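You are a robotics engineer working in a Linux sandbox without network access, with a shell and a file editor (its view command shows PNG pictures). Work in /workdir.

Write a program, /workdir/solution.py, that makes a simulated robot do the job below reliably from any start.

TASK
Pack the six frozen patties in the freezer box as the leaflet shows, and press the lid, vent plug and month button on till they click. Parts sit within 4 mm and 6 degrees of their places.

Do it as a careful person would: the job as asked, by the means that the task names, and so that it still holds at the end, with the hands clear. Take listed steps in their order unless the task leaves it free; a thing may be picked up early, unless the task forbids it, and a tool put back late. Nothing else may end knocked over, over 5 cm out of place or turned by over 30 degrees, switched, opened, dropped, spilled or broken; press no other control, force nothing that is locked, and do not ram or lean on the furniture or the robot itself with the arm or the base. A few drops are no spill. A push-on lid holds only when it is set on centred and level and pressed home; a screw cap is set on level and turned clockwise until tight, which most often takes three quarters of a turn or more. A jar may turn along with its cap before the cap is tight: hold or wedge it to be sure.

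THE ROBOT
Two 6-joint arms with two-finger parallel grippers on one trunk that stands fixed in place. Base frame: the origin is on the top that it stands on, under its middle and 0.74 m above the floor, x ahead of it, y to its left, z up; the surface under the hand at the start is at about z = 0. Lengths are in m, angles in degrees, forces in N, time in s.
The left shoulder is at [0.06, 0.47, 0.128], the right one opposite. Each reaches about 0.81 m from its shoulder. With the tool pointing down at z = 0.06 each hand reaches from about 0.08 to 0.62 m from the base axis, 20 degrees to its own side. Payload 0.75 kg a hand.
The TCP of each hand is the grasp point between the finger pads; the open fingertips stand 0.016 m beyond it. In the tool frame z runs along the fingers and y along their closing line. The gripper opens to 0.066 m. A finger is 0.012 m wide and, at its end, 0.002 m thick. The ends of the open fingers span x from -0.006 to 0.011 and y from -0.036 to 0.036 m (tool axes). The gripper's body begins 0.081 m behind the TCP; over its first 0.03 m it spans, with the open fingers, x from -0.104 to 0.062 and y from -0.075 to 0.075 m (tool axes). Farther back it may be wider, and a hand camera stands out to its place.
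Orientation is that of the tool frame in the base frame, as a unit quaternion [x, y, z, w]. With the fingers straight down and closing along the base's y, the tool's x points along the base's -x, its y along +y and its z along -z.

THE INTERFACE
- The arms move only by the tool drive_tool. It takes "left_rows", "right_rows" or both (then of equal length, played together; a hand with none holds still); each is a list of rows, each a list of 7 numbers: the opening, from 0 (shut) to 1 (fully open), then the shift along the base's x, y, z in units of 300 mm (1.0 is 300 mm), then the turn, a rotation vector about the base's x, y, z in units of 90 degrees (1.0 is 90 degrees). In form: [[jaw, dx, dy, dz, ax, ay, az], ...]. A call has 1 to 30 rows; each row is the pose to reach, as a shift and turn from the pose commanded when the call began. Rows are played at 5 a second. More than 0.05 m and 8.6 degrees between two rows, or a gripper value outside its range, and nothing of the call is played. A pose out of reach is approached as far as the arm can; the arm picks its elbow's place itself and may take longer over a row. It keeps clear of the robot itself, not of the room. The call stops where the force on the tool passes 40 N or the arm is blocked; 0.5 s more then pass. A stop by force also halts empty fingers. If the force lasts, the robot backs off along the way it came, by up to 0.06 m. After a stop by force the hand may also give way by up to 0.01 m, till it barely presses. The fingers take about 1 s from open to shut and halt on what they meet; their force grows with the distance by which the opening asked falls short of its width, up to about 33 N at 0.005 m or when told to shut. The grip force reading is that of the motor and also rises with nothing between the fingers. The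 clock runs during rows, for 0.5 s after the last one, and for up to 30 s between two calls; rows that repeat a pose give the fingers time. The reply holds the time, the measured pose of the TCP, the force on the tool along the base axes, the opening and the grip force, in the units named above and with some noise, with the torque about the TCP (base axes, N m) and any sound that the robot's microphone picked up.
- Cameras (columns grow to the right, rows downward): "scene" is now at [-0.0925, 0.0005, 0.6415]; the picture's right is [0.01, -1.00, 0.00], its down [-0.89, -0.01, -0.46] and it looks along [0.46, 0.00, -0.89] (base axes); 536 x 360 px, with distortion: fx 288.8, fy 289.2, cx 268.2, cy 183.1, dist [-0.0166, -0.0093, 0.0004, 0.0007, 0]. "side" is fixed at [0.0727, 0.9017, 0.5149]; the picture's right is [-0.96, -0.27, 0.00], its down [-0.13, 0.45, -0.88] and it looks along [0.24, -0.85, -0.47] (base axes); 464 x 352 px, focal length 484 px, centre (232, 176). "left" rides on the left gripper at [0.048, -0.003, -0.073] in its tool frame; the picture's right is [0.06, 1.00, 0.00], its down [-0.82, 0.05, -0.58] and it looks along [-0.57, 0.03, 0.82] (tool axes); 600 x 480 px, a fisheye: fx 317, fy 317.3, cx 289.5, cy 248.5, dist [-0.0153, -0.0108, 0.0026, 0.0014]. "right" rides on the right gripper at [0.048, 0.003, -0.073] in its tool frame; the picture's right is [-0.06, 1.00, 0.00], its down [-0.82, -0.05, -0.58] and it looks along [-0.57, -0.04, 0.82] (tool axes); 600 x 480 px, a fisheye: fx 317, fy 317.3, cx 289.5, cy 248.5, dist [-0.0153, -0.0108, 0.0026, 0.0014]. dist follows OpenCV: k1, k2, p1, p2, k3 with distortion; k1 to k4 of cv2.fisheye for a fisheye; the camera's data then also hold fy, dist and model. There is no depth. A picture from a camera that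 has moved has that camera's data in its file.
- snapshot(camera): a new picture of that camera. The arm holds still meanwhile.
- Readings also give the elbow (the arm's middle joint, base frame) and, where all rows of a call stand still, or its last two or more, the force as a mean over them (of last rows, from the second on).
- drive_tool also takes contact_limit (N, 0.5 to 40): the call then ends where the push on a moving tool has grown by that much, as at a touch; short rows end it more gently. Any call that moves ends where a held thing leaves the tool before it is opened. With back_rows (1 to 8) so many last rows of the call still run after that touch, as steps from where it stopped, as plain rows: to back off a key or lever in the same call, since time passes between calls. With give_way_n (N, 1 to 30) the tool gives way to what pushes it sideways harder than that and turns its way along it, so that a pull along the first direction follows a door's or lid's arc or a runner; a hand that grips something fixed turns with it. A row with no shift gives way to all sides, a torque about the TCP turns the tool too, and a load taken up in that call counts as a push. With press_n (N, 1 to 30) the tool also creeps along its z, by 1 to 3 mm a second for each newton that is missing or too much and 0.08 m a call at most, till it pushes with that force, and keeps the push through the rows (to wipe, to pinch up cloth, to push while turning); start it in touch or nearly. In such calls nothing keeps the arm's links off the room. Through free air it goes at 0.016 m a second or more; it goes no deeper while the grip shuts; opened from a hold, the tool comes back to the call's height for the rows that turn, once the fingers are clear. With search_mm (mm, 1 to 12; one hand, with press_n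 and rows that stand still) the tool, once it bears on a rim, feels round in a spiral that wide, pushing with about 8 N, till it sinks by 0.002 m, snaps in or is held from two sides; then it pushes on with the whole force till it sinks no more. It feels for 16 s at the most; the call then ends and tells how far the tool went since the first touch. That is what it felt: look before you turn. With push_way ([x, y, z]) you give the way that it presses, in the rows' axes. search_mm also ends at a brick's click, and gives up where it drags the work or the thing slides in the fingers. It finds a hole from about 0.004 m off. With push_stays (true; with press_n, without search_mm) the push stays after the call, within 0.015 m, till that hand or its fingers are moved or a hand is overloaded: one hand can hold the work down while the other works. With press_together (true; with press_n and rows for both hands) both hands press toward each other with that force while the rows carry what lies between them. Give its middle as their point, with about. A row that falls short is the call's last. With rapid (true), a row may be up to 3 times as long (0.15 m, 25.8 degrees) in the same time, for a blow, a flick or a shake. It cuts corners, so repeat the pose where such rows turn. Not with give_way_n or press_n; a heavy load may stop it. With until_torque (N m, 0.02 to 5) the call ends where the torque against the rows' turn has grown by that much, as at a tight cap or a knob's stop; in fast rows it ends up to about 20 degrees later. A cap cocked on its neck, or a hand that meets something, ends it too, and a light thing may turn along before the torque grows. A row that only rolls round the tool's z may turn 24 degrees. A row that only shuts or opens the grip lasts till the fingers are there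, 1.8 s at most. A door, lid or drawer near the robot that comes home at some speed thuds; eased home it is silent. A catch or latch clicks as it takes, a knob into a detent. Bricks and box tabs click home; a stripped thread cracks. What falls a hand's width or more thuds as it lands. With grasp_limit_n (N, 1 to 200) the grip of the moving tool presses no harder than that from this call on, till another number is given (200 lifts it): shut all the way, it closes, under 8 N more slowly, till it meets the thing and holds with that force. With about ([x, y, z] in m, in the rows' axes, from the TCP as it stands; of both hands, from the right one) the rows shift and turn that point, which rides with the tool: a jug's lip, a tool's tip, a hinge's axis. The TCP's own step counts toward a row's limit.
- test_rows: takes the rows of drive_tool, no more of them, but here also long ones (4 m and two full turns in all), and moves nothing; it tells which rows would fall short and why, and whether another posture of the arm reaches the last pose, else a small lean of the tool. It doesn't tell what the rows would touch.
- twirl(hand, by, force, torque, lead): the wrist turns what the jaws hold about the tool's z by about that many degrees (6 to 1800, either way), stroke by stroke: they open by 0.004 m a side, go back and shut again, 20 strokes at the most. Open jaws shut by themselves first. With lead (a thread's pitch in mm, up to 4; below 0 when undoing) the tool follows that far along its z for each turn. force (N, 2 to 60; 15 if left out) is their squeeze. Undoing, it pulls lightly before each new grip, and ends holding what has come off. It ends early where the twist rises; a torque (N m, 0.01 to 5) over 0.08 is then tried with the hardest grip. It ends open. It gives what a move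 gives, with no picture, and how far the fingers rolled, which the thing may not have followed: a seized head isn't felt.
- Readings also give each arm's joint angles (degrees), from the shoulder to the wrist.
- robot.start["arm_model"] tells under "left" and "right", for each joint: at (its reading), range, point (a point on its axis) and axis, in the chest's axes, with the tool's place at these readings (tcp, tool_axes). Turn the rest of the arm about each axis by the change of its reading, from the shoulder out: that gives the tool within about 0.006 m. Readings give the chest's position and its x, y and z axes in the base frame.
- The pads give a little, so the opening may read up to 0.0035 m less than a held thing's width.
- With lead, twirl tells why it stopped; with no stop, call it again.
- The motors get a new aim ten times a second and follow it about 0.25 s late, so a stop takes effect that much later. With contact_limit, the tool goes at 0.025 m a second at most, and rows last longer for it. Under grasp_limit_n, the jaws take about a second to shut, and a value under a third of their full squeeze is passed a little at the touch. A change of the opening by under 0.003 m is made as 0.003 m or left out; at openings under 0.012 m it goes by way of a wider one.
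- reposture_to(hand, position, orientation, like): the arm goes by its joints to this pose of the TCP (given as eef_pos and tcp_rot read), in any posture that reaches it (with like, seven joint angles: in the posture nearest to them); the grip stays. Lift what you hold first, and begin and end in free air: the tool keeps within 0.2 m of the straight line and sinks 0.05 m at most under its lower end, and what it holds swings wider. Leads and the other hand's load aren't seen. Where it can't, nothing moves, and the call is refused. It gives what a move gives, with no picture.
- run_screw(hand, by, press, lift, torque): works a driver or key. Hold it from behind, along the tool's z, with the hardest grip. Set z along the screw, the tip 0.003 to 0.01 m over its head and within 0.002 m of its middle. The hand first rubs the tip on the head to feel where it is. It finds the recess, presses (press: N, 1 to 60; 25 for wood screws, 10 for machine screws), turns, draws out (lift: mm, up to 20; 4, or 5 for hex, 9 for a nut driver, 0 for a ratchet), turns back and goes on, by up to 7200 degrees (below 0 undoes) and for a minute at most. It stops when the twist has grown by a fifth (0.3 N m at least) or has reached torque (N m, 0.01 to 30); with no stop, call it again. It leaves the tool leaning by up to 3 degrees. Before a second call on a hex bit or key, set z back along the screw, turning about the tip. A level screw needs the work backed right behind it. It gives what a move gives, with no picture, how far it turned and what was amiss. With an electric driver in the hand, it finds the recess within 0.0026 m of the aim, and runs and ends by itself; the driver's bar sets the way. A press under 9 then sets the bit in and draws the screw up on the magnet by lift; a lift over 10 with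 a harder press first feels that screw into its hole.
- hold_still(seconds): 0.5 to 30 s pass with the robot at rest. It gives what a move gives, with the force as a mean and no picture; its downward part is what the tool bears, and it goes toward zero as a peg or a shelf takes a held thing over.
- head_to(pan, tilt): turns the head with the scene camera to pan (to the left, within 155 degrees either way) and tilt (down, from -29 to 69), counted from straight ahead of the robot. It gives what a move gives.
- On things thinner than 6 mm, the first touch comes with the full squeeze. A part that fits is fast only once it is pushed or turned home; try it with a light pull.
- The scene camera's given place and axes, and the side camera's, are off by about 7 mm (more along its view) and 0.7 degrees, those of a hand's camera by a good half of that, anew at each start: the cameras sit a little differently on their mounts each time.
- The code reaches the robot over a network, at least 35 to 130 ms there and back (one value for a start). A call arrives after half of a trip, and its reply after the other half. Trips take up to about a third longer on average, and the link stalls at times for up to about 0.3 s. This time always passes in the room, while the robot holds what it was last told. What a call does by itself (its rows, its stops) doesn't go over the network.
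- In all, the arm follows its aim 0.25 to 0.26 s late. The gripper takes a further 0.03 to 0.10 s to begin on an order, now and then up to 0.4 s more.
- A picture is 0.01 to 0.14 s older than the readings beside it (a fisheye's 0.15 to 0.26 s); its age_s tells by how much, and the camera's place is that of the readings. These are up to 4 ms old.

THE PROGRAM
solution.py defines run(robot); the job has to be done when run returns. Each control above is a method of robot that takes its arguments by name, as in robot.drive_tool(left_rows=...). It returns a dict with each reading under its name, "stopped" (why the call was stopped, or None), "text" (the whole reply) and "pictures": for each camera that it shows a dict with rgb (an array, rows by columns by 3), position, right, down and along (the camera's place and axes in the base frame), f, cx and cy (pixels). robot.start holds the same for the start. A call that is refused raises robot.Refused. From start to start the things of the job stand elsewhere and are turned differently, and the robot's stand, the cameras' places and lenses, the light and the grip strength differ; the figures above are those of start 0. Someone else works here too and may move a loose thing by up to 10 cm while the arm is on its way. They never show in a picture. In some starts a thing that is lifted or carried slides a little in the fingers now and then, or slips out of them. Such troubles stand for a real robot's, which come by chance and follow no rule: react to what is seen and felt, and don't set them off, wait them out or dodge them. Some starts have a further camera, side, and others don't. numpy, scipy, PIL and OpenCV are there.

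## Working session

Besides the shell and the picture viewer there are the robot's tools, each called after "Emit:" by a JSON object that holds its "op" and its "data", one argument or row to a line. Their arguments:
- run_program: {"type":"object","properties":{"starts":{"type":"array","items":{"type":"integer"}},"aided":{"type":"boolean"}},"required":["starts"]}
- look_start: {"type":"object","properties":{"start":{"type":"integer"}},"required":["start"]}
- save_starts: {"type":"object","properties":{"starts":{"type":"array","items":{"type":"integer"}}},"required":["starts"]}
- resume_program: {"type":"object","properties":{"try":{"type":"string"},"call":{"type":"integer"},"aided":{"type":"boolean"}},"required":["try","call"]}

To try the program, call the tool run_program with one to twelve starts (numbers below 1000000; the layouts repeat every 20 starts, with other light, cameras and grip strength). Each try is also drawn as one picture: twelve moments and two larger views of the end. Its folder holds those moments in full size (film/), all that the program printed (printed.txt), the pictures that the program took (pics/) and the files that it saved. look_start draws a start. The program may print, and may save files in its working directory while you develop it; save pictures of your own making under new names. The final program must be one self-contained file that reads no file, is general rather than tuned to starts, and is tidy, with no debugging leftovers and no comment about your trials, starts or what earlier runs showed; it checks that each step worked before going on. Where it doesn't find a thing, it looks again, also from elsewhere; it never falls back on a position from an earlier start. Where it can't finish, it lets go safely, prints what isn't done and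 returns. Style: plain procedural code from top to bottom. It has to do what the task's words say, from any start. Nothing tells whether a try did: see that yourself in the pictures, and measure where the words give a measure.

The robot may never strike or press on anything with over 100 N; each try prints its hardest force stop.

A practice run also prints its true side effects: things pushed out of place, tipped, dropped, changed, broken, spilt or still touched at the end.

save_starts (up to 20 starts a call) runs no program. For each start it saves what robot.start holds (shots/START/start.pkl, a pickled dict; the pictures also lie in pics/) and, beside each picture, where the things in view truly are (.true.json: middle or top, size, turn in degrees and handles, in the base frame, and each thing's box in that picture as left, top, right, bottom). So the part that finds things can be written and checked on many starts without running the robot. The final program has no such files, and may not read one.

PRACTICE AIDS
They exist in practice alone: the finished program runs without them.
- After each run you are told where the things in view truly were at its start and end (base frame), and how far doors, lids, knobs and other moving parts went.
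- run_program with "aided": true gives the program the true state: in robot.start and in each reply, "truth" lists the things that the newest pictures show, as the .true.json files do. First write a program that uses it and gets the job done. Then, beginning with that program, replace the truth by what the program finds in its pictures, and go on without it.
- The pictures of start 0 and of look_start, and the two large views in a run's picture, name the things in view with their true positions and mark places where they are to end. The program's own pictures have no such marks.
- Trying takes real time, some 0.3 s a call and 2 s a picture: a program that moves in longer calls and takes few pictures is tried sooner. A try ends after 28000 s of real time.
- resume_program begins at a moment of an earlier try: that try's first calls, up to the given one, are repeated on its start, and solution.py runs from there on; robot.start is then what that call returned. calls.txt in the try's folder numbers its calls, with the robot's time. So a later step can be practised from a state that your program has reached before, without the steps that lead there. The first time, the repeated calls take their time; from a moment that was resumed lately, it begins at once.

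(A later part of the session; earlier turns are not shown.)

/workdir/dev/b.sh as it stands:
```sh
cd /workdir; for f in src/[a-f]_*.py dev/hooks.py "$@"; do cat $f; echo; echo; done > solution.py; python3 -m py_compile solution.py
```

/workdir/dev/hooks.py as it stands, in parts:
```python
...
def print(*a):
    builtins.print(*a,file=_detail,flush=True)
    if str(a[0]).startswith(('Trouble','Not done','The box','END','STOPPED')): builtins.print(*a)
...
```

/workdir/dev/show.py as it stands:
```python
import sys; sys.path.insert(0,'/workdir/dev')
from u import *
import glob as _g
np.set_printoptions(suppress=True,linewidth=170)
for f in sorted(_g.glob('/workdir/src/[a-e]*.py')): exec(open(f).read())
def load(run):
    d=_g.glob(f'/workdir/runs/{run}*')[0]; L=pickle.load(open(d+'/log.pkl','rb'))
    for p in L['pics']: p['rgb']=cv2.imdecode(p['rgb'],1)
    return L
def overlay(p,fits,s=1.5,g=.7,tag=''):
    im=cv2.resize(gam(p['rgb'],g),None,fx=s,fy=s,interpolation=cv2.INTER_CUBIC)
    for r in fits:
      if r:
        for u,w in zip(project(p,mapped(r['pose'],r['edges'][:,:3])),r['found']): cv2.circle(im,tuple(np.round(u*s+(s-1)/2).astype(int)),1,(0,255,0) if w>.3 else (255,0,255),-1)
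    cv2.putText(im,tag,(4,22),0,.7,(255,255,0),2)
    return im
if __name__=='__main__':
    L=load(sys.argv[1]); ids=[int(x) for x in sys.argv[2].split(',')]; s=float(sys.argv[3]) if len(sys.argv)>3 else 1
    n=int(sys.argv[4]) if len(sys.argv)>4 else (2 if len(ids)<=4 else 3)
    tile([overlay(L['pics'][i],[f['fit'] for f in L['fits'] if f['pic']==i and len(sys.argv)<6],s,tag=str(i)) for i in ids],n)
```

Emit:
{"op": "run_program", "data": {
  "starts": [120,121,122],
  "aided": true
}}

```text
start 120: the program ran to its end; ended at 2116 s after 1168 calls; force stops 1, the hardest at 41 N; side effects: none; picture: runs/021_start120/film.png
truly, at the start (base frame, m): freezer box middle [0.317, -0.007, 0.037], turned 12.0 degrees; patty rack middle [0.345, 0.358, 0.015], turned -90.0 degrees; frozen patty middle [0.282, 0.219, 0.012], turned -90.0 degrees; frozen patty middle [0.382, 0.219, 0.012], turned 40.0 degrees; patty rack middle [0.482, 0.358, 0.015], turned -90.0 degrees; frozen patty middle [0.482, 0.219, 0.012], turned -20.0 degrees; frozen patty middle [0.282, -0.219, 0.012], turned 110.0 degrees; patty rack middle [0.341, -0.358, 0.015], turned -90.0 degrees; frozen patty middle [0.382, -0.219, 0.012], turned 50.0 degrees; frozen patty middle [0.482, -0.219, 0.012], turned -180.0 degrees; freezer box lid middle [0.48, -0.351, 0.019], turned -90.0 degrees; vent plug middle [0.152, 0.235, 0.007], turned -84.0 degrees; month button middle [0.037, -0.278, 0.007], turned 132.0 degrees; red tray middle [0.382, -0.315, 0.006], turned -90.0 degrees; black tray middle [0.382, 0.315, 0.006], turned -90.0 degrees; freezer box leaflet middle [0.643, 0.0, 0.133], turned -90.0 degrees
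truly, at the end (base frame, m): freezer box middle [0.212, 0.007, 0.037], turned -2.0 degrees; patty rack middle [0.213, 0.008, 0.015], turned 178.0 degrees; frozen patty middle [0.256, 0.006, 0.016], turned -24.0 degrees; frozen patty middle [0.254, 0.006, 0.038], turned 128.0 degrees; patty rack middle [0.211, 0.008, 0.037], turned 179.0 degrees; frozen patty middle [0.168, 0.007, 0.016], turned 179.0 degrees; frozen patty middle [0.168, 0.008, 0.038], turned 24.0 degrees; patty rack middle [0.212, 0.009, 0.059], turned -1.0 degrees; frozen patty middle [0.169, 0.009, 0.06], turned -27.0 degrees; frozen patty middle [0.255, 0.007, 0.06], turned 76.0 degrees; freezer box lid middle [0.212, 0.007, 0.08], turned -2.0 degrees; vent plug middle [0.178, 0.196, 0.007], turned 159.0 degrees; month button middle [0.037, -0.278, 0.007], turned 132.0 degrees; napkin middle [0.374, 0.576, 0.025], its own corners [[0.412, 0.621, 0.001], [0.251, 0.593, 0.008], [0.405, 0.506, 0.036], [0.496, 0.531, 0.002]], 21% lying open; black tray middle [0.382, 0.315, 0.006], turned -90.0 degrees; red tray middle [0.382, -0.315, 0.006], turned -90.0 degrees
Trouble: TEST drop rack 0 share 0.58 at [0.308 0.179 0.106]
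Trouble: TEST drop patty 1 share 0.71 at [0.334 0.07  0.114]
STOPPED [495.9, 244] stopped in row 5 (left hand): the held thing left the tool; the commanded pose is now the measured one
Trouble: the patty slipped out of the fingers
Trouble: TEST drop rack 3 share 0.76 at [0.3   0.104 0.111]
Trouble: TEST drop rack 6 share 0.56 at [ 0.302 -0.189  0.106]
Trouble: TEST drop lid 9 share 0.32 at [ 0.402 -0.255  0.115]
Trouble: TEST drop plug 10 share 0.16 at [0.161 0.2   0.105]
Trouble: the plug does not sit right in the fingers
STOPPED [1689.8, 918] stopped in row 5 (left hand): the force on the tool passed its limit at 41 N (the readings are from after the stop); the commanded pose is now the measured one
Trouble: the left arm was stopped in row 5 (left hand): the force on the tool passed its limit at 41 N (the readings are from after the stop); the commanded pose is now the measured one
Trouble: the plug does not go down to its seat
Trouble: the plug does not go down to its seat
Trouble: the plug does not sit right in the fingers
Not done: plug, button.
END [2116.3, 1168]

start 121: the program ran to its end; ended at 1880 s after 861 calls; force stops 0; side effects: none; picture: runs/021_start121/film.png
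truly, at the start (base frame, m): freezer box middle [0.335, 0.017, 0.037], turned 137.0 degrees; patty rack middle [0.295, 0.408, 0.015], turned -90.0 degrees; frozen patty middle [0.232, 0.269, 0.012], turned -90.0 degrees; frozen patty middle [0.332, 0.269, 0.012], turned 40.0 degrees; patty rack middle [0.432, 0.408, 0.015], turned -90.0 degrees; frozen patty middle [0.432, 0.269, 0.012], turned -20.0 degrees; frozen patty middle [0.232, -0.169, 0.012], turned 110.0 degrees; patty rack middle [0.291, -0.308, 0.015], turned -90.0 degrees; frozen patty middle [0.332, -0.169, 0.012], turned 50.0 degrees; frozen patty middle [0.432, -0.169, 0.012], turned -180.0 degrees; freezer box lid middle [0.43, -0.301, 0.019], turned -90.0 degrees; vent plug middle [0.072, 0.282, 0.007], turned -40.0 degrees; month button middle [0.028, -0.241, 0.007], turned -112.0 degrees; red tray middle [0.332, -0.265, 0.006], turned -90.0 degrees; freezer box leaflet middle [0.593, 0.05, 0.133], turned -90.0 degrees; black tray middle [0.332, 0.365, 0.006], turned -90.0 degrees
truly, at the end (base frame, m): freezer box middle [0.214, -0.006, 0.037], turned -179.0 degrees; patty rack middle [0.214, -0.007, 0.015], turned -178.0 degrees; frozen patty middle [0.258, -0.007, 0.016], turned -26.0 degrees; frozen patty middle [0.17, -0.007, 0.016], turned 141.0 degrees; patty rack middle [0.215, -0.006, 0.037], turned -179.0 degrees; frozen patty middle [0.172, -0.006, 0.038], turned 138.0 degrees; frozen patty middle [0.259, -0.006, 0.038], turned -22.0 degrees; patty rack middle [0.214, -0.006, 0.059], turned -180.0 degrees; frozen patty middle [0.17, -0.007, 0.06], turned -2.0 degrees; frozen patty middle [0.258, -0.005, 0.06], turned 78.0 degrees; freezer box lid middle [0.267, -0.089, 0.056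], turned 4.0 degrees; vent plug middle [0.072, 0.282, 0.007], turned -40.0 degrees; month button middle [0.028, -0.241, 0.007], turned -112.0 degrees; black tray middle [0.332, 0.365, 0.006], turned -90.0 degrees; napkin middle [0.324, 0.626, 0.025], its own corners [[0.361, 0.672, 0.001], [0.2, 0.643, 0.008], [0.355, 0.556, 0.036], [0.446, 0.581, 0.002]], 21% lying open; red tray middle [0.332, -0.265, 0.006], turned -90.0 degrees
Trouble: TEST drop rack 0 share 0.52 at [0.301 0.237 0.106]
Trouble: the patty is not where it was
Trouble: TEST drop patty 1 share 0.13 at [0.288 0.284 0.104]
Trouble: TEST drop patty 4 share 0.74 at [0.258 0.078 0.11 ]
Trouble: TEST drop patty 5 share 0.80 at [ 0.259 -0.045  0.108]
Trouble: TEST drop rack 6 share 0.20 at [ 0.292 -0.264  0.103]
Trouble: TEST drop patty 7 share 0.19 at [ 0.311 -0.147  0.107]
Trouble: TEST drop lid 9 share 0.83 at [ 0.265 -0.068  0.112]
Trouble: the lid is nowhere to be seen
Trouble: the lid is nowhere to be seen
Trouble: the lid is nowhere to be seen
Trouble: the lid is nowhere to be seen
Trouble: the lid is nowhere to be seen
Not done: lid, plug, button.
END [1879.8, 861]

start 122: the program ran to its end; ended at 1772 s after 793 calls; force stops 0; side effects: none; picture: runs/021_start122/film.png
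truly, at the start (base frame, m): freezer box middle [0.209, 0.017, 0.037], turned -8.0 degrees; patty rack middle [0.295, 0.408, 0.015], turned -90.0 degrees; frozen patty middle [0.232, 0.269, 0.012], turned -90.0 degrees; frozen patty middle [0.332, 0.269, 0.012], turned 40.0 degrees; patty rack middle [0.432, 0.408, 0.015], turned -90.0 degrees; frozen patty middle [0.432, 0.269, 0.012], turned -20.0 degrees; frozen patty middle [0.232, -0.169, 0.012], turned 110.0 degrees; patty rack middle [0.291, -0.308, 0.015], turned -90.0 degrees; frozen patty middle [0.332, -0.169, 0.012], turned 50.0 degrees; frozen patty middle [0.432, -0.169, 0.012], turned -180.0 degrees; freezer box lid middle [0.43, -0.301, 0.019], turned -90.0 degrees; vent plug middle [0.134, 0.306, 0.007], turned 125.0 degrees; month button middle [0.082, -0.28, 0.007], turned -146.0 degrees; red tray middle [0.332, -0.265, 0.006], turned -90.0 degrees; freezer box leaflet middle [0.593, 0.05, 0.133], turned -90.0 degrees; black tray middle [0.332, 0.365, 0.006], turned -90.0 degrees
truly, at the end (base frame, m): freezer box middle [0.209, 0.011, 0.037], turned -7.0 degrees; patty rack middle [0.209, 0.011, 0.015], turned 173.0 degrees; frozen patty middle [0.25, 0.005, 0.016], turned 30.0 degrees; frozen patty middle [0.166, 0.017, 0.016], turned 85.0 degrees; patty rack middle [0.209, 0.012, 0.037], turned 173.0 degrees; frozen patty middle [0.252, 0.007, 0.038], turned -99.0 degrees; frozen patty middle [0.166, 0.017, 0.038], turned -7.0 degrees; patty rack middle [0.209, 0.012, 0.059], turned -6.0 degrees; frozen patty middle [0.285, -0.052, 0.081], turned -20.0 degrees; frozen patty middle [0.253, 0.007, 0.06], turned 70.0 degrees; freezer box lid middle [0.43, -0.301, 0.019], turned -90.0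 degrees; vent plug middle [0.134, 0.306, 0.007], turned 125.0 degrees; month button middle [0.082, -0.28, 0.007], turned -146.0 degrees; napkin middle [0.324, 0.626, 0.025], its own corners [[0.362, 0.671, 0.001], [0.201, 0.643, 0.008], [0.355, 0.556, 0.036], [0.446, 0.581, 0.002]], 21% lying open; black tray middle [0.332, 0.366, 0.006], turned -90.0 degrees; red tray middle [0.332, -0.265, 0.006], turned -90.0 degrees
Trouble: TEST drop rack 0 share 0.35 at [0.3   0.293 0.104]
Trouble: TEST drop patty 1 share 0.80 at [0.29 0.06 0.11]
Trouble: TEST drop patty 2 share 0.28 at [0.296 0.203 0.105]
Trouble: TEST drop rack 3 share 0.75 at [0.283 0.127 0.11 ]
Trouble: TEST drop patty 4 share 0.21 at [0.375 0.121 0.11 ]
Trouble: TEST drop patty 5 share 0.12 at [ 0.208 -0.151  0.104]
Trouble: TEST drop patty 7 share 0.79 at [ 0.256 -0.04   0.11 ]
Trouble: the patty is not where it was
Trouble: the patty is not where it was
Trouble: the patty is not where it was
Trouble: the patty is not where it was
Trouble: the patty is not where it was
Trouble: the patty is not where it was
Not done: patty, lid, plug, button.
END [1772.4, 793]
```

```bash
cd /workdir && python3 - <<'E'
import cv2,numpy as np
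ims=[cv2.imread(f'runs/021_start{s}/film.png')[600:] for s in (120,121,122)]
cv2.imwrite('v.png',np.vstack(ims))
E
for s in 120 121 122; do echo == $s; grep -E "ASKEW|Trouble|NOT FOUND" runs/021_start$s/detail.txt | cut -c1-170; done
```

```text
== 120
Trouble: TEST drop rack 0 share 0.58 at [0.308 0.179 0.106]
  [14] rack ASKEW 10 0.82 n235 at [313.4 169.7  15.2] 35.4 moved [-4.1  9.7 13.2 -1. ] true [0.307, 0.165] z0.0 y-144.0 t10
  [15] rack ASKEW 10 0.84 n158 at [312.2 169.3  15. ] 35.4 moved [-1.1 -0.4 -0.1  0. ] true [0.307, 0.165] z0.0 y-144.0 t10
Trouble: TEST drop patty 1 share 0.71 at [0.334 0.07  0.114]
Trouble: the patty slipped out of the fingers
Trouble: TEST drop rack 3 share 0.76 at [0.3   0.104 0.111]
Trouble: TEST drop rack 6 share 0.56 at [ 0.302 -0.189  0.106]
  [81] rack ASKEW 9 0.81 n231 at [ 301.3 -188.9   14.2] -40.0 moved [ 6.3 -1.4 12.2 -3.6] true [0.302, -0.179] z0.0 y-37.0 t9
  [82] rack ASKEW 9 0.74 n165 at [ 301.2 -189.3   14.6] -40.1 moved [-0.  -0.4  0.4 -0.1] true [0.302, -0.179] z0.0 y-37.0 t9
Trouble: TEST drop lid 9 share 0.32 at [ 0.402 -0.255  0.115]
Trouble: TEST drop plug 10 share 0.16 at [0.161 0.2   0.105]
  [130] held plug NOT FOUND
Trouble: the plug does not sit right in the fingers
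Trouble: the left arm was stopped in row 5 (left hand): the force on the tool passed its limit at 41 N (the readings are from after the stop); the commanded pose is now t
Trouble: the plug does not go down to its seat
Trouble: the plug does not go down to its seat
  [181] held plug NOT FOUND
Trouble: the plug does not sit right in the fingers
== 121
Trouble: TEST drop rack 0 share 0.52 at [0.301 0.237 0.106]
  [14] rack ASKEW 8 0.84 n237 at [292.8 215.1  12.1] 40.0 moved [ 0.3  5.1 10.1 -2.2] true [0.287, 0.211] z0.0 y-139.0 t8
  [15] rack ASKEW 8 0.82 n165 at [292.7 215.4  13. ] 40.0 moved [-0.1  0.3  0.9 -0. ] true [0.287, 0.211] z0.0 y-139.0 t8
  [22] patty NOT FOUND true [0.274, 0.314] z0.004 y-91.0 t0
  [23] patty NOT FOUND true [0.274, 0.314] z0.004 y-91.0 t0
Trouble: the patty is not where it was
Trouble: TEST drop patty 1 share 0.13 at [0.288 0.284 0.104]
Trouble: TEST drop patty 4 share 0.74 at [0.258 0.078 0.11 ]
Trouble: TEST drop patty 5 share 0.80 at [ 0.259 -0.045  0.108]
Trouble: TEST drop rack 6 share 0.20 at [ 0.292 -0.264  0.103]
Trouble: TEST drop patty 7 share 0.19 at [ 0.311 -0.147  0.107]
Trouble: TEST drop lid 9 share 0.83 at [ 0.265 -0.068  0.112]
Trouble: the lid is nowhere to be seen
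Trouble: the lid is nowhere to be seen
Trouble: the lid is nowhere to be seen
Trouble: the lid is nowhere to be seen
Trouble: the lid is nowhere to be seen
== 122
Trouble: TEST drop rack 0 share 0.35 at [0.3   0.293 0.104]
  [11] rack ASKEW 8 0.82 n234 at [290.9 308.1  16.5] 66.5 moved [-4.1  0.6 14.5 -5.7] true [0.293, 0.318] z0.004 y-112.0 t8
  [12] rack ASKEW 8 0.82 n160 at [294.2 306.8  17.2] 66.4 moved [ 3.2 -1.3  0.6 -0.1] true [0.293, 0.318] z0.004 y-112.0 t8
Trouble: TEST drop patty 1 share 0.80 at [0.29 0.06 0.11]
Trouble: TEST drop patty 2 share 0.28 at [0.296 0.203 0.105]
Trouble: TEST drop rack 3 share 0.75 at [0.283 0.127 0.11 ]
Trouble: TEST drop patty 4 share 0.21 at [0.375 0.121 0.11 ]
Trouble: TEST drop patty 5 share 0.12 at [ 0.208 -0.151  0.104]
Trouble: TEST drop patty 7 share 0.79 at [ 0.256 -0.04   0.11 ]
  [111] patty NOT FOUND true [0.285, -0.052] z0.073 y-20.0 t0
  [112] patty NOT FOUND true [0.285, -0.052] z0.073 y-20.0 t0
Trouble: the patty is not where it was
  [119] patty NOT FOUND true [0.25, 0.005] z0.008 y30.0 t0
  [120] patty NOT FOUND true [0.25, 0.005] z0.008 y30.0 t0
Trouble: the patty is not where it was
  [128] patty NOT FOUND true [0.285, -0.052] z0.073 y-20.0 t0
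  [129] patty NOT FOUND true [0.285, -0.052] z0.073 y-20.0 t0
Trouble: the patty is not where it was
  [136] patty NOT FOUND true [0.25, 0.005] z0.008 y30.0 t0
  [137] patty NOT FOUND true [0.25, 0.005] z0.008 y30.0 t0
Trouble: the patty is not where it was
  [145] patty NOT FOUND true [0.285, -0.052] z0.073 y-20.0 t0
  [146] patty NOT FOUND true [0.285, -0.052] z0.073 y-20.0 t0
Trouble: the patty is not where it was
  [153] patty NOT FOUND true [0.25, 0.005] z0.008 y30.0 t0
  [154] patty NOT FOUND true [0.25, 0.005] z0.008 y30.0 t0
Trouble: the patty is not where it was
```

View /workdir/v.png

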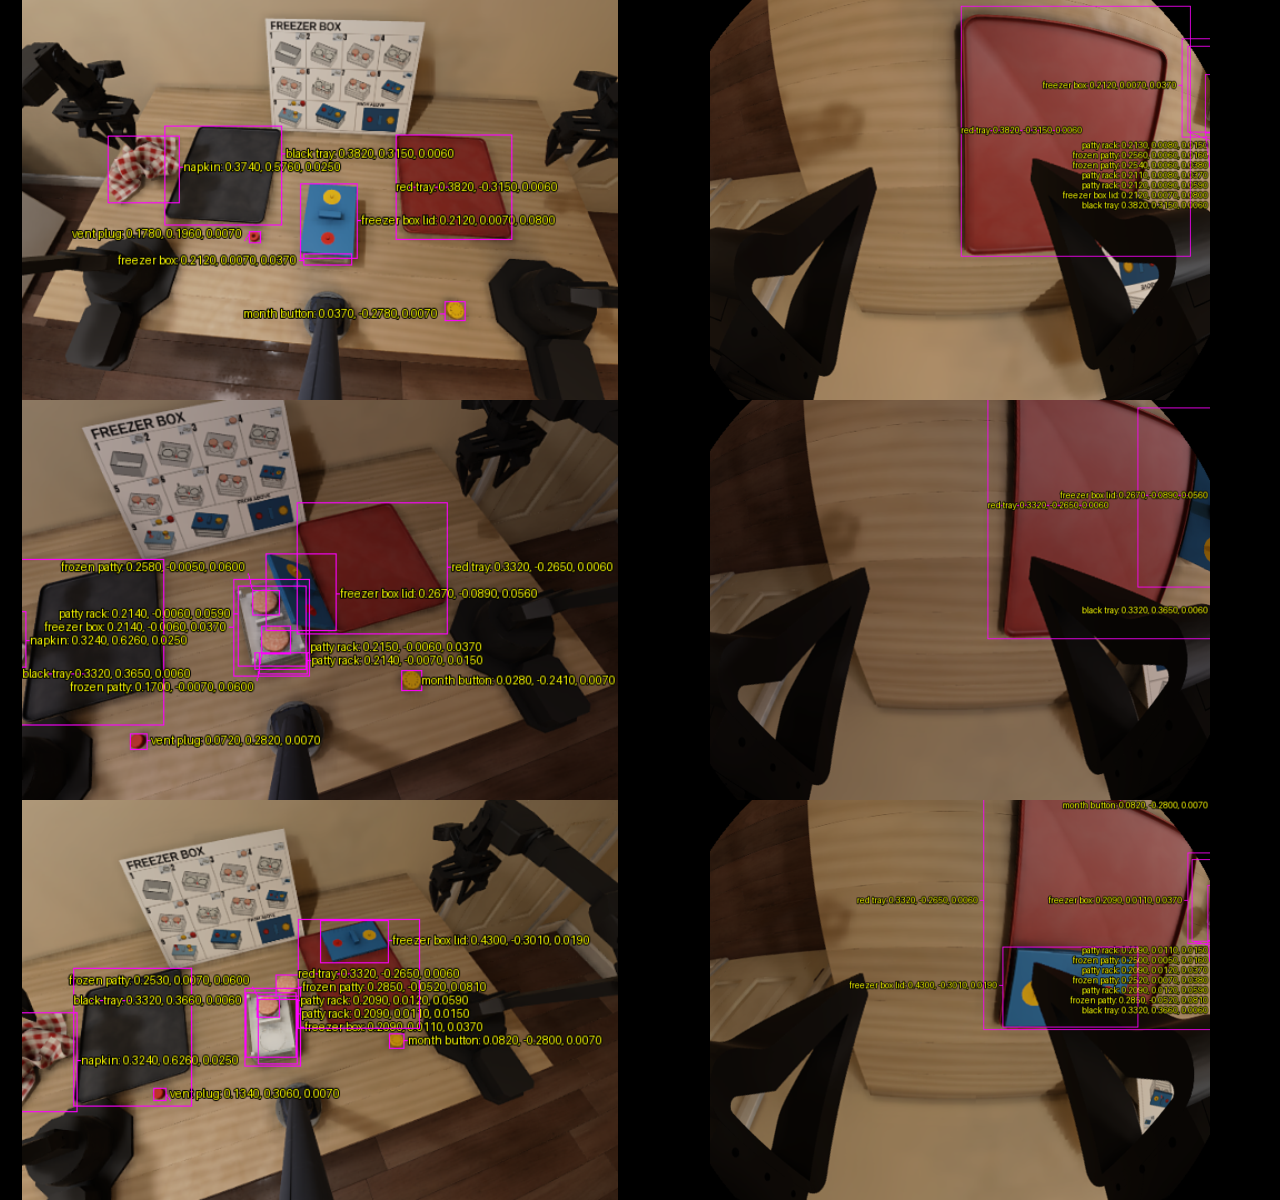

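```bash
cd /workdir && bash dev/b.sh && cat > dev/judge.py <<'E'
# judge.py RUNPREFIX: worst offsets from the last truth seen of each part (aided dev runs), troubles and sounds
from show import *
import glob,re
for d in sorted(glob.glob('/workdir/runs/'+sys.argv[1]+'*')):
    det=open(d+'/detail.txt').read()
    pr=re.findall(r'> press (.*)',det)
    print(d[-12:],'snaps',det.count('SOUND'),'drags',det.count('> drag'),'askew',det.count('ASKEW'),'notfound',det.count('NOT FOUND'),'presses',[(len(p.split()),max(map(float,p.split()))) for p in pr if p.split()])
E
```

```text
(no output)
```

Emit:
{"op": "run_program", "data": {
  "starts": [123,124,125,126,127,128,129,130,131,132],
  "aided": true
}}

```text
start 123: the program ran to its end; ended at 1338 s after 731 calls; force stops 0; side effects: none; picture: runs/022_start123/film.png
truly, at the start (base frame, m): freezer box middle [0.265, 0.182, 0.037], turned 43.0 degrees; patty rack middle [0.294, 0.505, 0.015], turned -90.0 degrees; frozen patty middle [0.231, 0.365, 0.012], turned -90.0 degrees; frozen patty middle [0.331, 0.366, 0.012], turned 40.0 degrees; patty rack middle [0.431, 0.505, 0.015], turned -90.0 degrees; frozen patty middle [0.431, 0.366, 0.012], turned -20.0 degrees; frozen patty middle [0.233, -0.073, 0.012], turned 110.0 degrees; patty rack middle [0.293, -0.211, 0.015], turned -90.0 degrees; frozen patty middle [0.333, -0.072, 0.012], turned 50.0 degrees; frozen patty middle [0.433, -0.072, 0.012], turned -180.0 degrees; freezer box lid middle [0.432, -0.204, 0.019], turned -90.0 degrees; vent plug middle [0.204, 0.421, 0.011], turned -54.0 degrees; month button middle [0.192, -0.256, 0.011], turned -129.0 degrees; red tray middle [0.334, -0.168, 0.006], turned -90.0 degrees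; freezer box leaflet middle [0.594, 0.148, 0.133], turned -90.0 degrees; black tray middle [0.331, 0.462, 0.006], turned -90.0 degrees
truly, at the end (base frame, m): freezer box middle [0.189, 0.049, 0.037], turned 0.0 degrees; patty rack middle [0.189, 0.049, 0.015], turned 180.0 degrees; frozen patty middle [0.146, 0.05, 0.016], turned -28.0 degrees; frozen patty middle [0.232, 0.05, 0.016], turned 110.0 degrees; patty rack middle [0.188, 0.049, 0.037], turned 180.0 degrees; frozen patty middle [0.145, 0.05, 0.038], turned 71.0 degrees; frozen patty middle [0.232, 0.047, 0.038], turned 33.0 degrees; patty rack middle [0.19, 0.049, 0.059], turned 0.0 degrees; frozen patty middle [0.234, 0.048, 0.06], turned -37.0 degrees; frozen patty middle [0.146, 0.05, 0.06], turned -107.0 degrees; freezer box lid middle [0.189, 0.049, 0.08], turned -1.0 degrees; vent plug middle [0.135, 0.05, 0.085], turned -35.0 degrees; month button middle [0.243, 0.049, 0.085], turned -38.0 degrees; black tray middle [0.331, 0.462, 0.006], turned -90.0 degrees; napkin middle [0.324, 0.726, 0.025], its own corners [[0.361, 0.772, 0.001], [0.2, 0.743, 0.008], [0.355, 0.656, 0.036], [0.446, 0.681, 0.002]], 21% lying open; red tray middle [0.334, -0.168, 0.006], turned -90.0 degrees
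Trouble: the box is not where it was
The box is packed; lid, vent plug and month button have clicked home.
END [1337.7, 731]

start 124: the program ran to its end; ended at 1607 s after 889 calls; force stops 0; side effects: none; picture: runs/022_start124/film.png
truly, at the start (base frame, m): freezer box middle [0.337, 0.061, 0.037], turned -164.0 degrees; patty rack middle [0.345, 0.458, 0.015], turned -90.0 degrees; frozen patty middle [0.282, 0.319, 0.012], turned -90.0 degrees; frozen patty middle [0.382, 0.319, 0.012], turned 40.0 degrees; patty rack middle [0.482, 0.458, 0.015], turned -90.0 degrees; frozen patty middle [0.482, 0.319, 0.012], turned -20.0 degrees; frozen patty middle [0.282, -0.119, 0.012], turned 110.0 degrees; patty rack middle [0.341, -0.258, 0.015], turned -90.0 degrees; frozen patty middle [0.382, -0.119, 0.012], turned 50.0 degrees; frozen patty middle [0.482, -0.119, 0.012], turned -180.0 degrees; freezer box lid middle [0.48, -0.251, 0.019], turned -90.0 degrees; vent plug middle [0.163, 0.328, 0.007], turned 117.0 degrees; month button middle [0.108, -0.183, 0.007], turned 87.0 degrees; red tray middle [0.382, -0.215, 0.006], turned -90.0 degrees; black tray middle [0.382, 0.415, 0.006], turned -90.0 degrees; freezer box leaflet middle [0.643, 0.1, 0.133], turned -90.0 degrees
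truly, at the end (base frame, m): freezer box middle [0.2, 0.014, 0.037], turned 179.0 degrees; patty rack middle [0.202, 0.013, 0.015], turned 179.0 degrees; frozen patty middle [0.158, 0.015, 0.016], turned -10.0 degrees; frozen patty middle [0.243, 0.014, 0.016], turned 120.0 degrees; patty rack middle [0.2, 0.013, 0.037], turned 179.0 degrees; frozen patty middle [0.156, 0.015, 0.038], turned 70.0 degrees; frozen patty middle [0.243, 0.013, 0.038], turned 25.0 degrees; patty rack middle [0.201, 0.014, 0.059], turned -1.0 degrees; frozen patty middle [0.244, 0.013, 0.06], turned -29.0 degrees; frozen patty middle [0.157, 0.014, 0.06], turned 74.0 degrees; freezer box lid middle [0.2, 0.014, 0.08], turned 179.0 degrees; vent plug middle [0.254, 0.012, 0.085], turned 80.0 degrees; month button middle [0.146, 0.015, 0.085], turned 86.0 degrees; black tray middle [0.382, 0.415, 0.006], turned -90.0 degrees; napkin middle [0.374, 0.676, 0.025], its own corners [[0.412, 0.721, 0.001], [0.251, 0.693, 0.008], [0.405, 0.606, 0.036], [0.496, 0.631, 0.002]], 21% lying open; red tray middle [0.382, -0.215, 0.006], turned -90.0 degrees
STOPPED [127.4, 57] stopped in row 5 (left hand): the held thing left the tool; the commanded pose is now the measured one
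Trouble: the rack slipped out of the fingers
Trouble: the box is not where it was
Trouble: the lid is not where it was
STOPPED [1184.7, 648] stopped in row 7 (right hand): the held thing left the tool; the commanded pose is now the measured one
Trouble: the lid slipped out of the fingers
The box is packed; lid, vent plug and month button have clicked home.
END [1606.7, 889]

start 125: the program ran to its end; ended at 1826 s after 981 calls; force stops 0; side effects: none; picture: runs/022_start125/film.png
truly, at the start (base frame, m): freezer box middle [0.234, 0.168, 0.037], turned -174.0 degrees; patty rack middle [0.345, 0.508, 0.015], turned -90.0 degrees; frozen patty middle [0.282, 0.369, 0.012], turned -90.0 degrees; frozen patty middle [0.382, 0.369, 0.012], turned 40.0 degrees; patty rack middle [0.482, 0.508, 0.015], turned -90.0 degrees; frozen patty middle [0.482, 0.369, 0.012], turned -20.0 degrees; frozen patty middle [0.282, -0.069, 0.012], turned 110.0 degrees; patty rack middle [0.341, -0.208, 0.015], turned -90.0 degrees; frozen patty middle [0.382, -0.069, 0.012], turned 50.0 degrees; frozen patty middle [0.482, -0.069, 0.012], turned -180.0 degrees; freezer box lid middle [0.48, -0.201, 0.019], turned -90.0 degrees; vent plug middle [0.163, 0.552, 0.007], turned -19.0 degrees; month button middle [0.106, -0.093, 0.007], turned 158.0 degrees; red tray middle [0.382, -0.165, 0.006], turned -90.0 degrees; black tray middle [0.382, 0.465, 0.006], turned -90.0 degrees; freezer box leaflet middle [0.643, 0.15, 0.133], turned -90.0 degrees
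truly, at the end (base frame, m): freezer box middle [0.193, 0.035, 0.037], turned -179.0 degrees; patty rack middle [0.194, 0.034, 0.015], turned -179.0 degrees; frozen patty middle [0.149, 0.033, 0.016], turned -28.0 degrees; frozen patty middle [0.237, 0.036, 0.016], turned 112.0 degrees; patty rack middle [0.194, 0.035, 0.037], turned -179.0 degrees; frozen patty middle [0.154, 0.034, 0.038], turned 72.0 degrees; frozen patty middle [0.24, 0.036, 0.038], turned 11.0 degrees; patty rack middle [0.193, 0.034, 0.059], turned 1.0 degrees; frozen patty middle [0.24, 0.035, 0.06], turned -38.0 degrees; frozen patty middle [0.152, 0.031, 0.06], turned 84.0 degrees; freezer box lid middle [0.193, 0.035, 0.08], turned 1.0 degrees; vent plug middle [0.139, 0.034, 0.084], turned -156.0 degrees; month button middle [0.247, 0.036, 0.085], turned -58.0 degrees; black tray middle [0.382, 0.465, 0.006], turned -90.0 degrees; napkin middle [0.374, 0.726, 0.025], its own corners [[0.411, 0.772, 0.001], [0.25, 0.743, 0.008], [0.405, 0.656, 0.036], [0.496, 0.681, 0.002]], 21% lying open; red tray middle [0.382, -0.165, 0.006], turned -90.0 degrees
Trouble: a place is out of the right arm's reach
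The box is packed; lid, vent plug and month button have clicked home.
END [1826.0, 981]

start 126: the program ran to its end; ended at 1279 s after 728 calls; force stops 0; side effects: none; picture: runs/022_start126/film.png
truly, at the start (base frame, m): freezer box middle [0.179, 0.097, 0.037], turned -179.0 degrees; patty rack middle [0.295, 0.408, 0.015], turned -90.0 degrees; frozen patty middle [0.232, 0.269, 0.012], turned -90.0 degrees; frozen patty middle [0.332, 0.269, 0.012], turned 40.0 degrees; patty rack middle [0.432, 0.408, 0.015], turned -90.0 degrees; frozen patty middle [0.432, 0.269, 0.012], turned -20.0 degrees; frozen patty middle [0.232, -0.169, 0.012], turned 110.0 degrees; patty rack middle [0.291, -0.308, 0.015], turned -90.0 degrees; frozen patty middle [0.332, -0.169, 0.012], turned 50.0 degrees; frozen patty middle [0.432, -0.169, 0.012], turned -180.0 degrees; freezer box lid middle [0.43, -0.301, 0.019], turned -90.0 degrees; vent plug middle [0.196, 0.473, 0.011], turned 135.0 degrees; month button middle [0.111, -0.232, 0.007], turned 1.0 degrees; red tray middle [0.332, -0.265, 0.006], turned -90.0 degrees; freezer box leaflet middle [0.593, 0.05, 0.133], turned -90.0 degrees; black tray middle [0.332, 0.365, 0.006], turned -90.0 degrees
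truly, at the end (base frame, m): freezer box middle [0.214, -0.004, 0.037], turned -180.0 degrees; patty rack middle [0.214, -0.004, 0.015], turned 180.0 degrees; frozen patty middle [0.17, -0.003, 0.016], turned -27.0 degrees; frozen patty middle [0.257, -0.003, 0.016], turned 153.0 degrees; patty rack middle [0.213, -0.005, 0.037], turned -180.0 degrees; frozen patty middle [0.172, -0.005, 0.038], turned -49.0 degrees; frozen patty middle [0.256, -0.006, 0.038], turned 43.0 degrees; patty rack middle [0.214, -0.003, 0.059], turned 1.0 degrees; frozen patty middle [0.26, -0.003, 0.06], turned -49.0 degrees; frozen patty middle [0.173, -0.003, 0.06], turned 92.0 degrees; freezer box lid middle [0.214, -0.004, 0.08], turned 0.0 degrees; vent plug middle [0.16, -0.004, 0.085], turned 31.0 degrees; month button middle [0.268, -0.004, 0.085], turned -10.0 degrees; black tray middle [0.332, 0.365, 0.006], turned -90.0 degrees; napkin middle [0.324, 0.626, 0.025], its own corners [[0.362, 0.671, 0.001], [0.201, 0.643, 0.008], [0.355, 0.556, 0.036], [0.446, 0.581, 0.002]], 21% lying open; red tray middle [0.332, -0.265, 0.006], turned -90.0 degrees
Trouble: the patty is not where it was
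The box is packed; lid, vent plug and month button have clicked home.
END [1278.9, 728]

start 127: the program ran to its end; ended at 1469 s after 795 calls; force stops 0; side effects: none; picture: runs/022_start127/film.png
truly, at the start (base frame, m): freezer box middle [0.39, -0.014, 0.037], turned 147.0 degrees; patty rack middle [0.345, 0.358, 0.015], turned -90.0 degrees; frozen patty middle [0.282, 0.219, 0.012], turned -90.0 degrees; frozen patty middle [0.382, 0.219, 0.012], turned 40.0 degrees; patty rack middle [0.482, 0.358, 0.015], turned -90.0 degrees; frozen patty middle [0.482, 0.219, 0.012], turned -20.0 degrees; frozen patty middle [0.282, -0.219, 0.012], turned 110.0 degrees; patty rack middle [0.341, -0.358, 0.015], turned -90.0 degrees; frozen patty middle [0.382, -0.219, 0.012], turned 50.0 degrees; frozen patty middle [0.482, -0.219, 0.012], turned -180.0 degrees; freezer box lid middle [0.48, -0.351, 0.019], turned -90.0 degrees; vent plug middle [0.133, 0.262, 0.007], turned -73.0 degrees; month button middle [0.062, -0.22, 0.007], turned -58.0 degrees; red tray middle [0.382, -0.315, 0.006], turned -90.0 degrees; black tray middle [0.382, 0.315, 0.006], turned -90.0 degrees; freezer box leaflet middle [0.643, 0.0, 0.133], turned -90.0 degrees
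truly, at the end (base frame, m): freezer box middle [0.241, 0.0, 0.037], turned -178.0 degrees; patty rack middle [0.242, -0.001, 0.015], turned -178.0 degrees; frozen patty middle [0.199, -0.002, 0.016], turned -29.0 degrees; frozen patty middle [0.286, 0.001, 0.016], turned 159.0 degrees; patty rack middle [0.241, 0.0, 0.037], turned -178.0 degrees; frozen patty middle [0.197, 0.0, 0.038], turned 71.0 degrees; frozen patty middle [0.285, 0.003, 0.038], turned 32.0 degrees; patty rack middle [0.241, 0.001, 0.059], turned 2.0 degrees; frozen patty middle [0.285, 0.003, 0.06], turned -18.0 degrees; frozen patty middle [0.197, 0.0, 0.06], turned 92.0 degrees; freezer box lid middle [0.241, 0.0, 0.08], turned 2.0 degrees; vent plug middle [0.187, -0.002, 0.084], turned -92.0 degrees; month button middle [0.295, 0.002, 0.085], turned -55.0 degrees; napkin middle [0.374, 0.576, 0.025], its own corners [[0.412, 0.621, 0.001], [0.251, 0.593, 0.008], [0.405, 0.506, 0.036], [0.496, 0.531, 0.002]], 21% lying open; black tray middle [0.382, 0.315, 0.006], turned -90.0 degrees; red tray middle [0.382, -0.315, 0.006], turned -90.0 degrees
Trouble: the rack is not where it was
Trouble: the box is not where it was
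Trouble: the box is not where it was
The box is packed; lid, vent plug and month button have clicked home.
END [1468.6, 795]

start 128: the program ran to its end; ended at 1181 s after 672 calls; force stops 0; side effects: none; picture: runs/022_start128/film.png
truly, at the start (base frame, m): freezer box middle [0.287, -0.008, 0.037], turned -14.0 degrees; patty rack middle [0.345, 0.358, 0.015], turned -90.0 degrees; frozen patty middle [0.282, 0.219, 0.012], turned -90.0 degrees; frozen patty middle [0.382, 0.219, 0.012], turned 40.0 degrees; patty rack middle [0.482, 0.358, 0.015], turned -90.0 degrees; frozen patty middle [0.482, 0.219, 0.012], turned -20.0 degrees; frozen patty middle [0.282, -0.219, 0.012], turned 110.0 degrees; patty rack middle [0.341, -0.358, 0.015], turned -90.0 degrees; frozen patty middle [0.382, -0.219, 0.012], turned 50.0 degrees; frozen patty middle [0.482, -0.219, 0.012], turned -180.0 degrees; freezer box lid middle [0.48, -0.351, 0.019], turned -90.0 degrees; vent plug middle [0.115, 0.299, 0.007], turned -26.0 degrees; month button middle [0.252, -0.33, 0.011], turned -107.0 degrees; red tray middle [0.382, -0.315, 0.006], turned -90.0 degrees; freezer box leaflet middle [0.643, 0.0, 0.133], turned -90.0 degrees; black tray middle [0.382, 0.315, 0.006], turned -90.0 degrees
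truly, at the end (base frame, m): freezer box middle [0.206, -0.012, 0.037], turned 0.0 degrees; patty rack middle [0.207, -0.013, 0.015], turned -180.0 degrees; frozen patty middle [0.162, -0.012, 0.016], turned -28.0 degrees; frozen patty middle [0.25, -0.011, 0.016], turned 142.0 degrees; patty rack middle [0.206, -0.012, 0.037], turned 180.0 degrees; frozen patty middle [0.163, -0.013, 0.038], turned 80.0 degrees; frozen patty middle [0.248, -0.012, 0.038], turned 28.0 degrees; patty rack middle [0.206, -0.01, 0.059], turned 0.0 degrees; frozen patty middle [0.249, -0.01, 0.06], turned -20.0 degrees; frozen patty middle [0.163, -0.01, 0.06], turned 70.0 degrees; freezer box lid middle [0.206, -0.012, 0.08], turned 0.0 degrees; vent plug middle [0.152, -0.012, 0.084], turned -46.0 degrees; month button middle [0.26, -0.012, 0.085], turned -37.0 degrees; napkin middle [0.374, 0.576, 0.025], its own corners [[0.411, 0.622, 0.001], [0.25, 0.593, 0.008], [0.405, 0.506, 0.036], [0.496, 0.531, 0.002]], 21% lying open; black tray middle [0.382, 0.315, 0.006], turned -90.0 degrees; red tray middle [0.382, -0.315, 0.006], turned -90.0 degrees
The box is packed; lid, vent plug and month button have clicked home.
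END [1180.9, 672]

start 129: the program ran to its end; ended at 1286 s after 709 calls; force stops 0; side effects: none; picture: runs/022_start129/film.png
truly, at the start (base frame, m): freezer box middle [0.238, 0.165, 0.037], turned -123.0 degrees; patty rack middle [0.295, 0.508, 0.015], turned -90.0 degrees; frozen patty middle [0.232, 0.369, 0.012], turned -90.0 degrees; frozen patty middle [0.332, 0.369, 0.012], turned 40.0 degrees; patty rack middle [0.432, 0.508, 0.015], turned -90.0 degrees; frozen patty middle [0.432, 0.369, 0.012], turned -20.0 degrees; frozen patty middle [0.232, -0.069, 0.012], turned 110.0 degrees; patty rack middle [0.291, -0.208, 0.015], turned -90.0 degrees; frozen patty middle [0.332, -0.069, 0.012], turned 50.0 degrees; frozen patty middle [0.432, -0.069, 0.012], turned -180.0 degrees; freezer box lid middle [0.43, -0.201, 0.019], turned -90.0 degrees; vent plug middle [0.2, 0.461, 0.011], turned 12.0 degrees; month button middle [0.09, -0.063, 0.007], turned 50.0 degrees; black tray middle [0.332, 0.465, 0.006], turned -90.0 degrees; red tray middle [0.332, -0.165, 0.006], turned -90.0 degrees; freezer box leaflet middle [0.593, 0.15, 0.133], turned -90.0 degrees
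truly, at the end (base frame, m): freezer box middle [0.183, 0.042, 0.037], turned 179.0 degrees; patty rack middle [0.183, 0.042, 0.015], turned 180.0 degrees; frozen patty middle [0.141, 0.043, 0.016], turned -22.0 degrees; frozen patty middle [0.225, 0.043, 0.016], turned 122.0 degrees; patty rack middle [0.184, 0.043, 0.037], turned 179.0 degrees; frozen patty middle [0.14, 0.042, 0.038], turned 77.0 degrees; frozen patty middle [0.227, 0.043, 0.038], turned 18.0 degrees; patty rack middle [0.184, 0.043, 0.059], turned -1.0 degrees; frozen patty middle [0.228, 0.042, 0.06], turned -43.0 degrees; frozen patty middle [0.141, 0.044, 0.06], turned 73.0 degrees; freezer box lid middle [0.183, 0.042, 0.08], turned -1.0 degrees; vent plug middle [0.129, 0.043, 0.084], turned 3.0 degrees; month button middle [0.237, 0.041, 0.085], turned 63.0 degrees; black tray middle [0.332, 0.465, 0.006], turned -90.0 degrees; napkin middle [0.324, 0.726, 0.025], its own corners [[0.362, 0.771, 0.001], [0.201, 0.743, 0.008], [0.355, 0.656, 0.036], [0.446, 0.681, 0.002]], 21% lying open; red tray middle [0.332, -0.165, 0.006], turned -90.0 degrees
The box is packed; lid, vent plug and month button have clicked home.
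END [1286.3, 709]

start 130: the program ran to its end; ended at 1335 s after 747 calls; force stops 0; side effects: none; picture: runs/022_start130/film.png
truly, at the start (base frame, m): freezer box middle [0.174, 0.032, 0.037], turned 63.0 degrees; patty rack middle [0.295, 0.408, 0.015], turned -90.0 degrees; frozen patty middle [0.232, 0.269, 0.012], turned -90.0 degrees; frozen patty middle [0.332, 0.269, 0.012], turned 40.0 degrees; patty rack middle [0.432, 0.408, 0.015], turned -90.0 degrees; frozen patty middle [0.432, 0.269, 0.012], turned -20.0 degrees; frozen patty middle [0.232, -0.169, 0.012], turned 110.0 degrees; patty rack middle [0.291, -0.308, 0.015], turned -90.0 degrees; frozen patty middle [0.332, -0.169, 0.012], turned 50.0 degrees; frozen patty middle [0.432, -0.169, 0.012], turned -180.0 degrees; freezer box lid middle [0.43, -0.301, 0.019], turned -90.0 degrees; vent plug middle [0.213, 0.447, 0.011], turned -5.0 degrees; month button middle [0.006, -0.242, 0.007], turned -15.0 degrees; red tray middle [0.332, -0.265, 0.006], turned -90.0 degrees; freezer box leaflet middle [0.593, 0.05, 0.133], turned -90.0 degrees; black tray middle [0.332, 0.365, 0.006], turned -90.0 degrees
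truly, at the end (base frame, m): freezer box middle [0.225, 0.0, 0.037], turned 1.0 degrees; patty rack middle [0.224, 0.0, 0.015], turned -179.0 degrees; frozen patty middle [0.181, 0.0, 0.016], turned -25.0 degrees; frozen patty middle [0.265, 0.001, 0.016], turned 145.0 degrees; patty rack middle [0.226, -0.001, 0.037], turned -179.0 degrees; frozen patty middle [0.182, -0.001, 0.038], turned 94.0 degrees; frozen patty middle [0.268, -0.002, 0.038], turned 20.0 degrees; patty rack middle [0.225, -0.001, 0.059], turned 1.0 degrees; frozen patty middle [0.267, -0.001, 0.06], turned -39.0 degrees; frozen patty middle [0.182, -0.003, 0.06], turned 71.0 degrees; freezer box lid middle [0.225, 0.0, 0.08], turned 1.0 degrees; vent plug middle [0.171, -0.002, 0.084], turned -90.0 degrees; month button middle [0.279, 0.001, 0.085], turned -25.0 degrees; black tray middle [0.332, 0.365, 0.006], turned -90.0 degrees; napkin middle [0.324, 0.626, 0.025], its own corners [[0.361, 0.672, 0.001], [0.2, 0.643, 0.008], [0.355, 0.556, 0.036], [0.446, 0.581, 0.002]], 21% lying open; red tray middle [0.332, -0.265, 0.006], turned -90.0 degrees
Trouble: the box is not where it was
The box is packed; lid, vent plug and month button have clicked home.
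END [1334.5, 747]

start 131: the program ran to its end; ended at 1289 s after 745 calls; force stops 0; side effects: none; picture: runs/022_start131/film.png
truly, at the start (base frame, m): freezer box middle [0.182, 0.131, 0.037], turned 51.0 degrees; patty rack middle [0.345, 0.453, 0.015], turned -90.0 degrees; frozen patty middle [0.282, 0.313, 0.012], turned -90.0 degrees; frozen patty middle [0.382, 0.314, 0.012], turned 40.0 degrees; patty rack middle [0.482, 0.453, 0.015], turned -90.0 degrees; frozen patty middle [0.482, 0.314, 0.012], turned -20.0 degrees; frozen patty middle [0.285, -0.125, 0.012], turned 110.0 degrees; patty rack middle [0.344, -0.264, 0.015], turned -90.0 degrees; frozen patty middle [0.385, -0.124, 0.012], turned 50.0 degrees; frozen patty middle [0.485, -0.124, 0.012], turned -180.0 degrees; freezer box lid middle [0.483, -0.256, 0.019], turned -90.0 degrees; vent plug middle [0.118, 0.325, 0.007], turned 176.0 degrees; month button middle [0.127, -0.271, 0.007], turned -13.0 degrees; red tray middle [0.385, -0.22, 0.006], turned -90.0 degrees; black tray middle [0.381, 0.41, 0.006], turned -90.0 degrees; freezer box leaflet middle [0.645, 0.096, 0.133], turned -90.0 degrees
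truly, at the end (base frame, m): freezer box middle [0.224, -0.004, 0.037], turned 1.0 degrees; patty rack middle [0.225, -0.004, 0.015], turned -179.0 degrees; frozen patty middle [0.182, -0.004, 0.016], turned -27.0 degrees; frozen patty middle [0.269, -0.005, 0.016], turned 110.0 degrees; patty rack middle [0.226, -0.004, 0.037], turned -179.0 degrees; frozen patty middle [0.182, -0.005, 0.038], turned 71.0 degrees; frozen patty middle [0.268, -0.003, 0.038], turned 29.0 degrees; patty rack middle [0.226, -0.004, 0.059], turned 1.0 degrees; frozen patty middle [0.27, -0.003, 0.06], turned -30.0 degrees; frozen patty middle [0.185, -0.004, 0.06], turned 79.0 degrees; freezer box lid middle [0.224, -0.004, 0.08], turned 1.0 degrees; vent plug middle [0.17, -0.005, 0.085], turned 136.0 degrees; month button middle [0.278, -0.002, 0.085], turned -14.0 degrees; black tray middle [0.381, 0.41, 0.006], turned -90.0 degrees; napkin middle [0.374, 0.676, 0.025], its own corners [[0.411, 0.722, 0.001], [0.25, 0.693, 0.008], [0.405, 0.606, 0.036], [0.496, 0.631, 0.002]], 21% lying open; red tray middle [0.385, -0.22, 0.006], turned -90.0 degrees
The box is packed; lid, vent plug and month button have clicked home.
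END [1288.6, 745]

start 132: the program ran to its end; ended at 1583 s after 873 calls; force stops 0; side effects: none; picture: runs/022_start132/film.png
truly, at the start (base frame, m): freezer box middle [0.286, 0.05, 0.037], turned 147.0 degrees; patty rack middle [0.345, 0.408, 0.015], turned -90.0 degrees; frozen patty middle [0.282, 0.269, 0.012], turned -90.0 degrees; frozen patty middle [0.382, 0.269, 0.012], turned 40.0 degrees; patty rack middle [0.482, 0.408, 0.015], turned -90.0 degrees; frozen patty middle [0.482, 0.269, 0.012], turned -20.0 degrees; frozen patty middle [0.282, -0.169, 0.012], turned 110.0 degrees; patty rack middle [0.341, -0.308, 0.015], turned -90.0 degrees; frozen patty middle [0.382, -0.169, 0.012], turned 50.0 degrees; frozen patty middle [0.482, -0.169, 0.012], turned -180.0 degrees; freezer box lid middle [0.48, -0.301, 0.019], turned -90.0 degrees; vent plug middle [0.104, 0.276, 0.007], turned 177.0 degrees; month button middle [0.107, -0.164, 0.007], turned 33.0 degrees; red tray middle [0.382, -0.265, 0.006], turned -90.0 degrees; black tray middle [0.382, 0.365, 0.006], turned -90.0 degrees; freezer box leaflet middle [0.643, 0.05, 0.133], turned -90.0 degrees
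truly, at the end (base frame, m): freezer box middle [0.199, -0.021, 0.037], turned -171.0 degrees; patty rack middle [0.2, -0.022, 0.015], turned -171.0 degrees; frozen patty middle [0.156, -0.027, 0.016], turned 42.0 degrees; frozen patty middle [0.243, -0.014, 0.016], turned 158.0 degrees; patty rack middle [0.2, -0.019, 0.037], turned -171.0 degrees; frozen patty middle [0.16, -0.027, 0.038], turned 77.0 degrees; frozen patty middle [0.241, -0.014, 0.038], turned 52.0 degrees; patty rack middle [0.199, -0.021, 0.059], turned 9.0 degrees; frozen patty middle [0.246, -0.013, 0.06], turned -42.0 degrees; frozen patty middle [0.158, -0.028, 0.06], turned 83.0 degrees; freezer box lid middle [0.199, -0.021, 0.08], turned 9.0 degrees; vent plug middle [0.146, -0.029, 0.085], turned 174.0 degrees; month button middle [0.253, -0.013, 0.085], turned 41.0 degrees; black tray middle [0.382, 0.365, 0.006], turned -90.0 degrees; napkin middle [0.374, 0.626, 0.025], its own corners [[0.412, 0.671, 0.001], [0.251, 0.643, 0.008], [0.405, 0.556, 0.036], [0.496, 0.581, 0.002]], 21% lying open; red tray middle [0.382, -0.265, 0.006], turned -90.0 degrees
Trouble: the rack is not where it was
Trouble: the plug does not go down to its seat
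The box is packed; lid, vent plug and month button have clicked home.
END [1583.2, 873]
```

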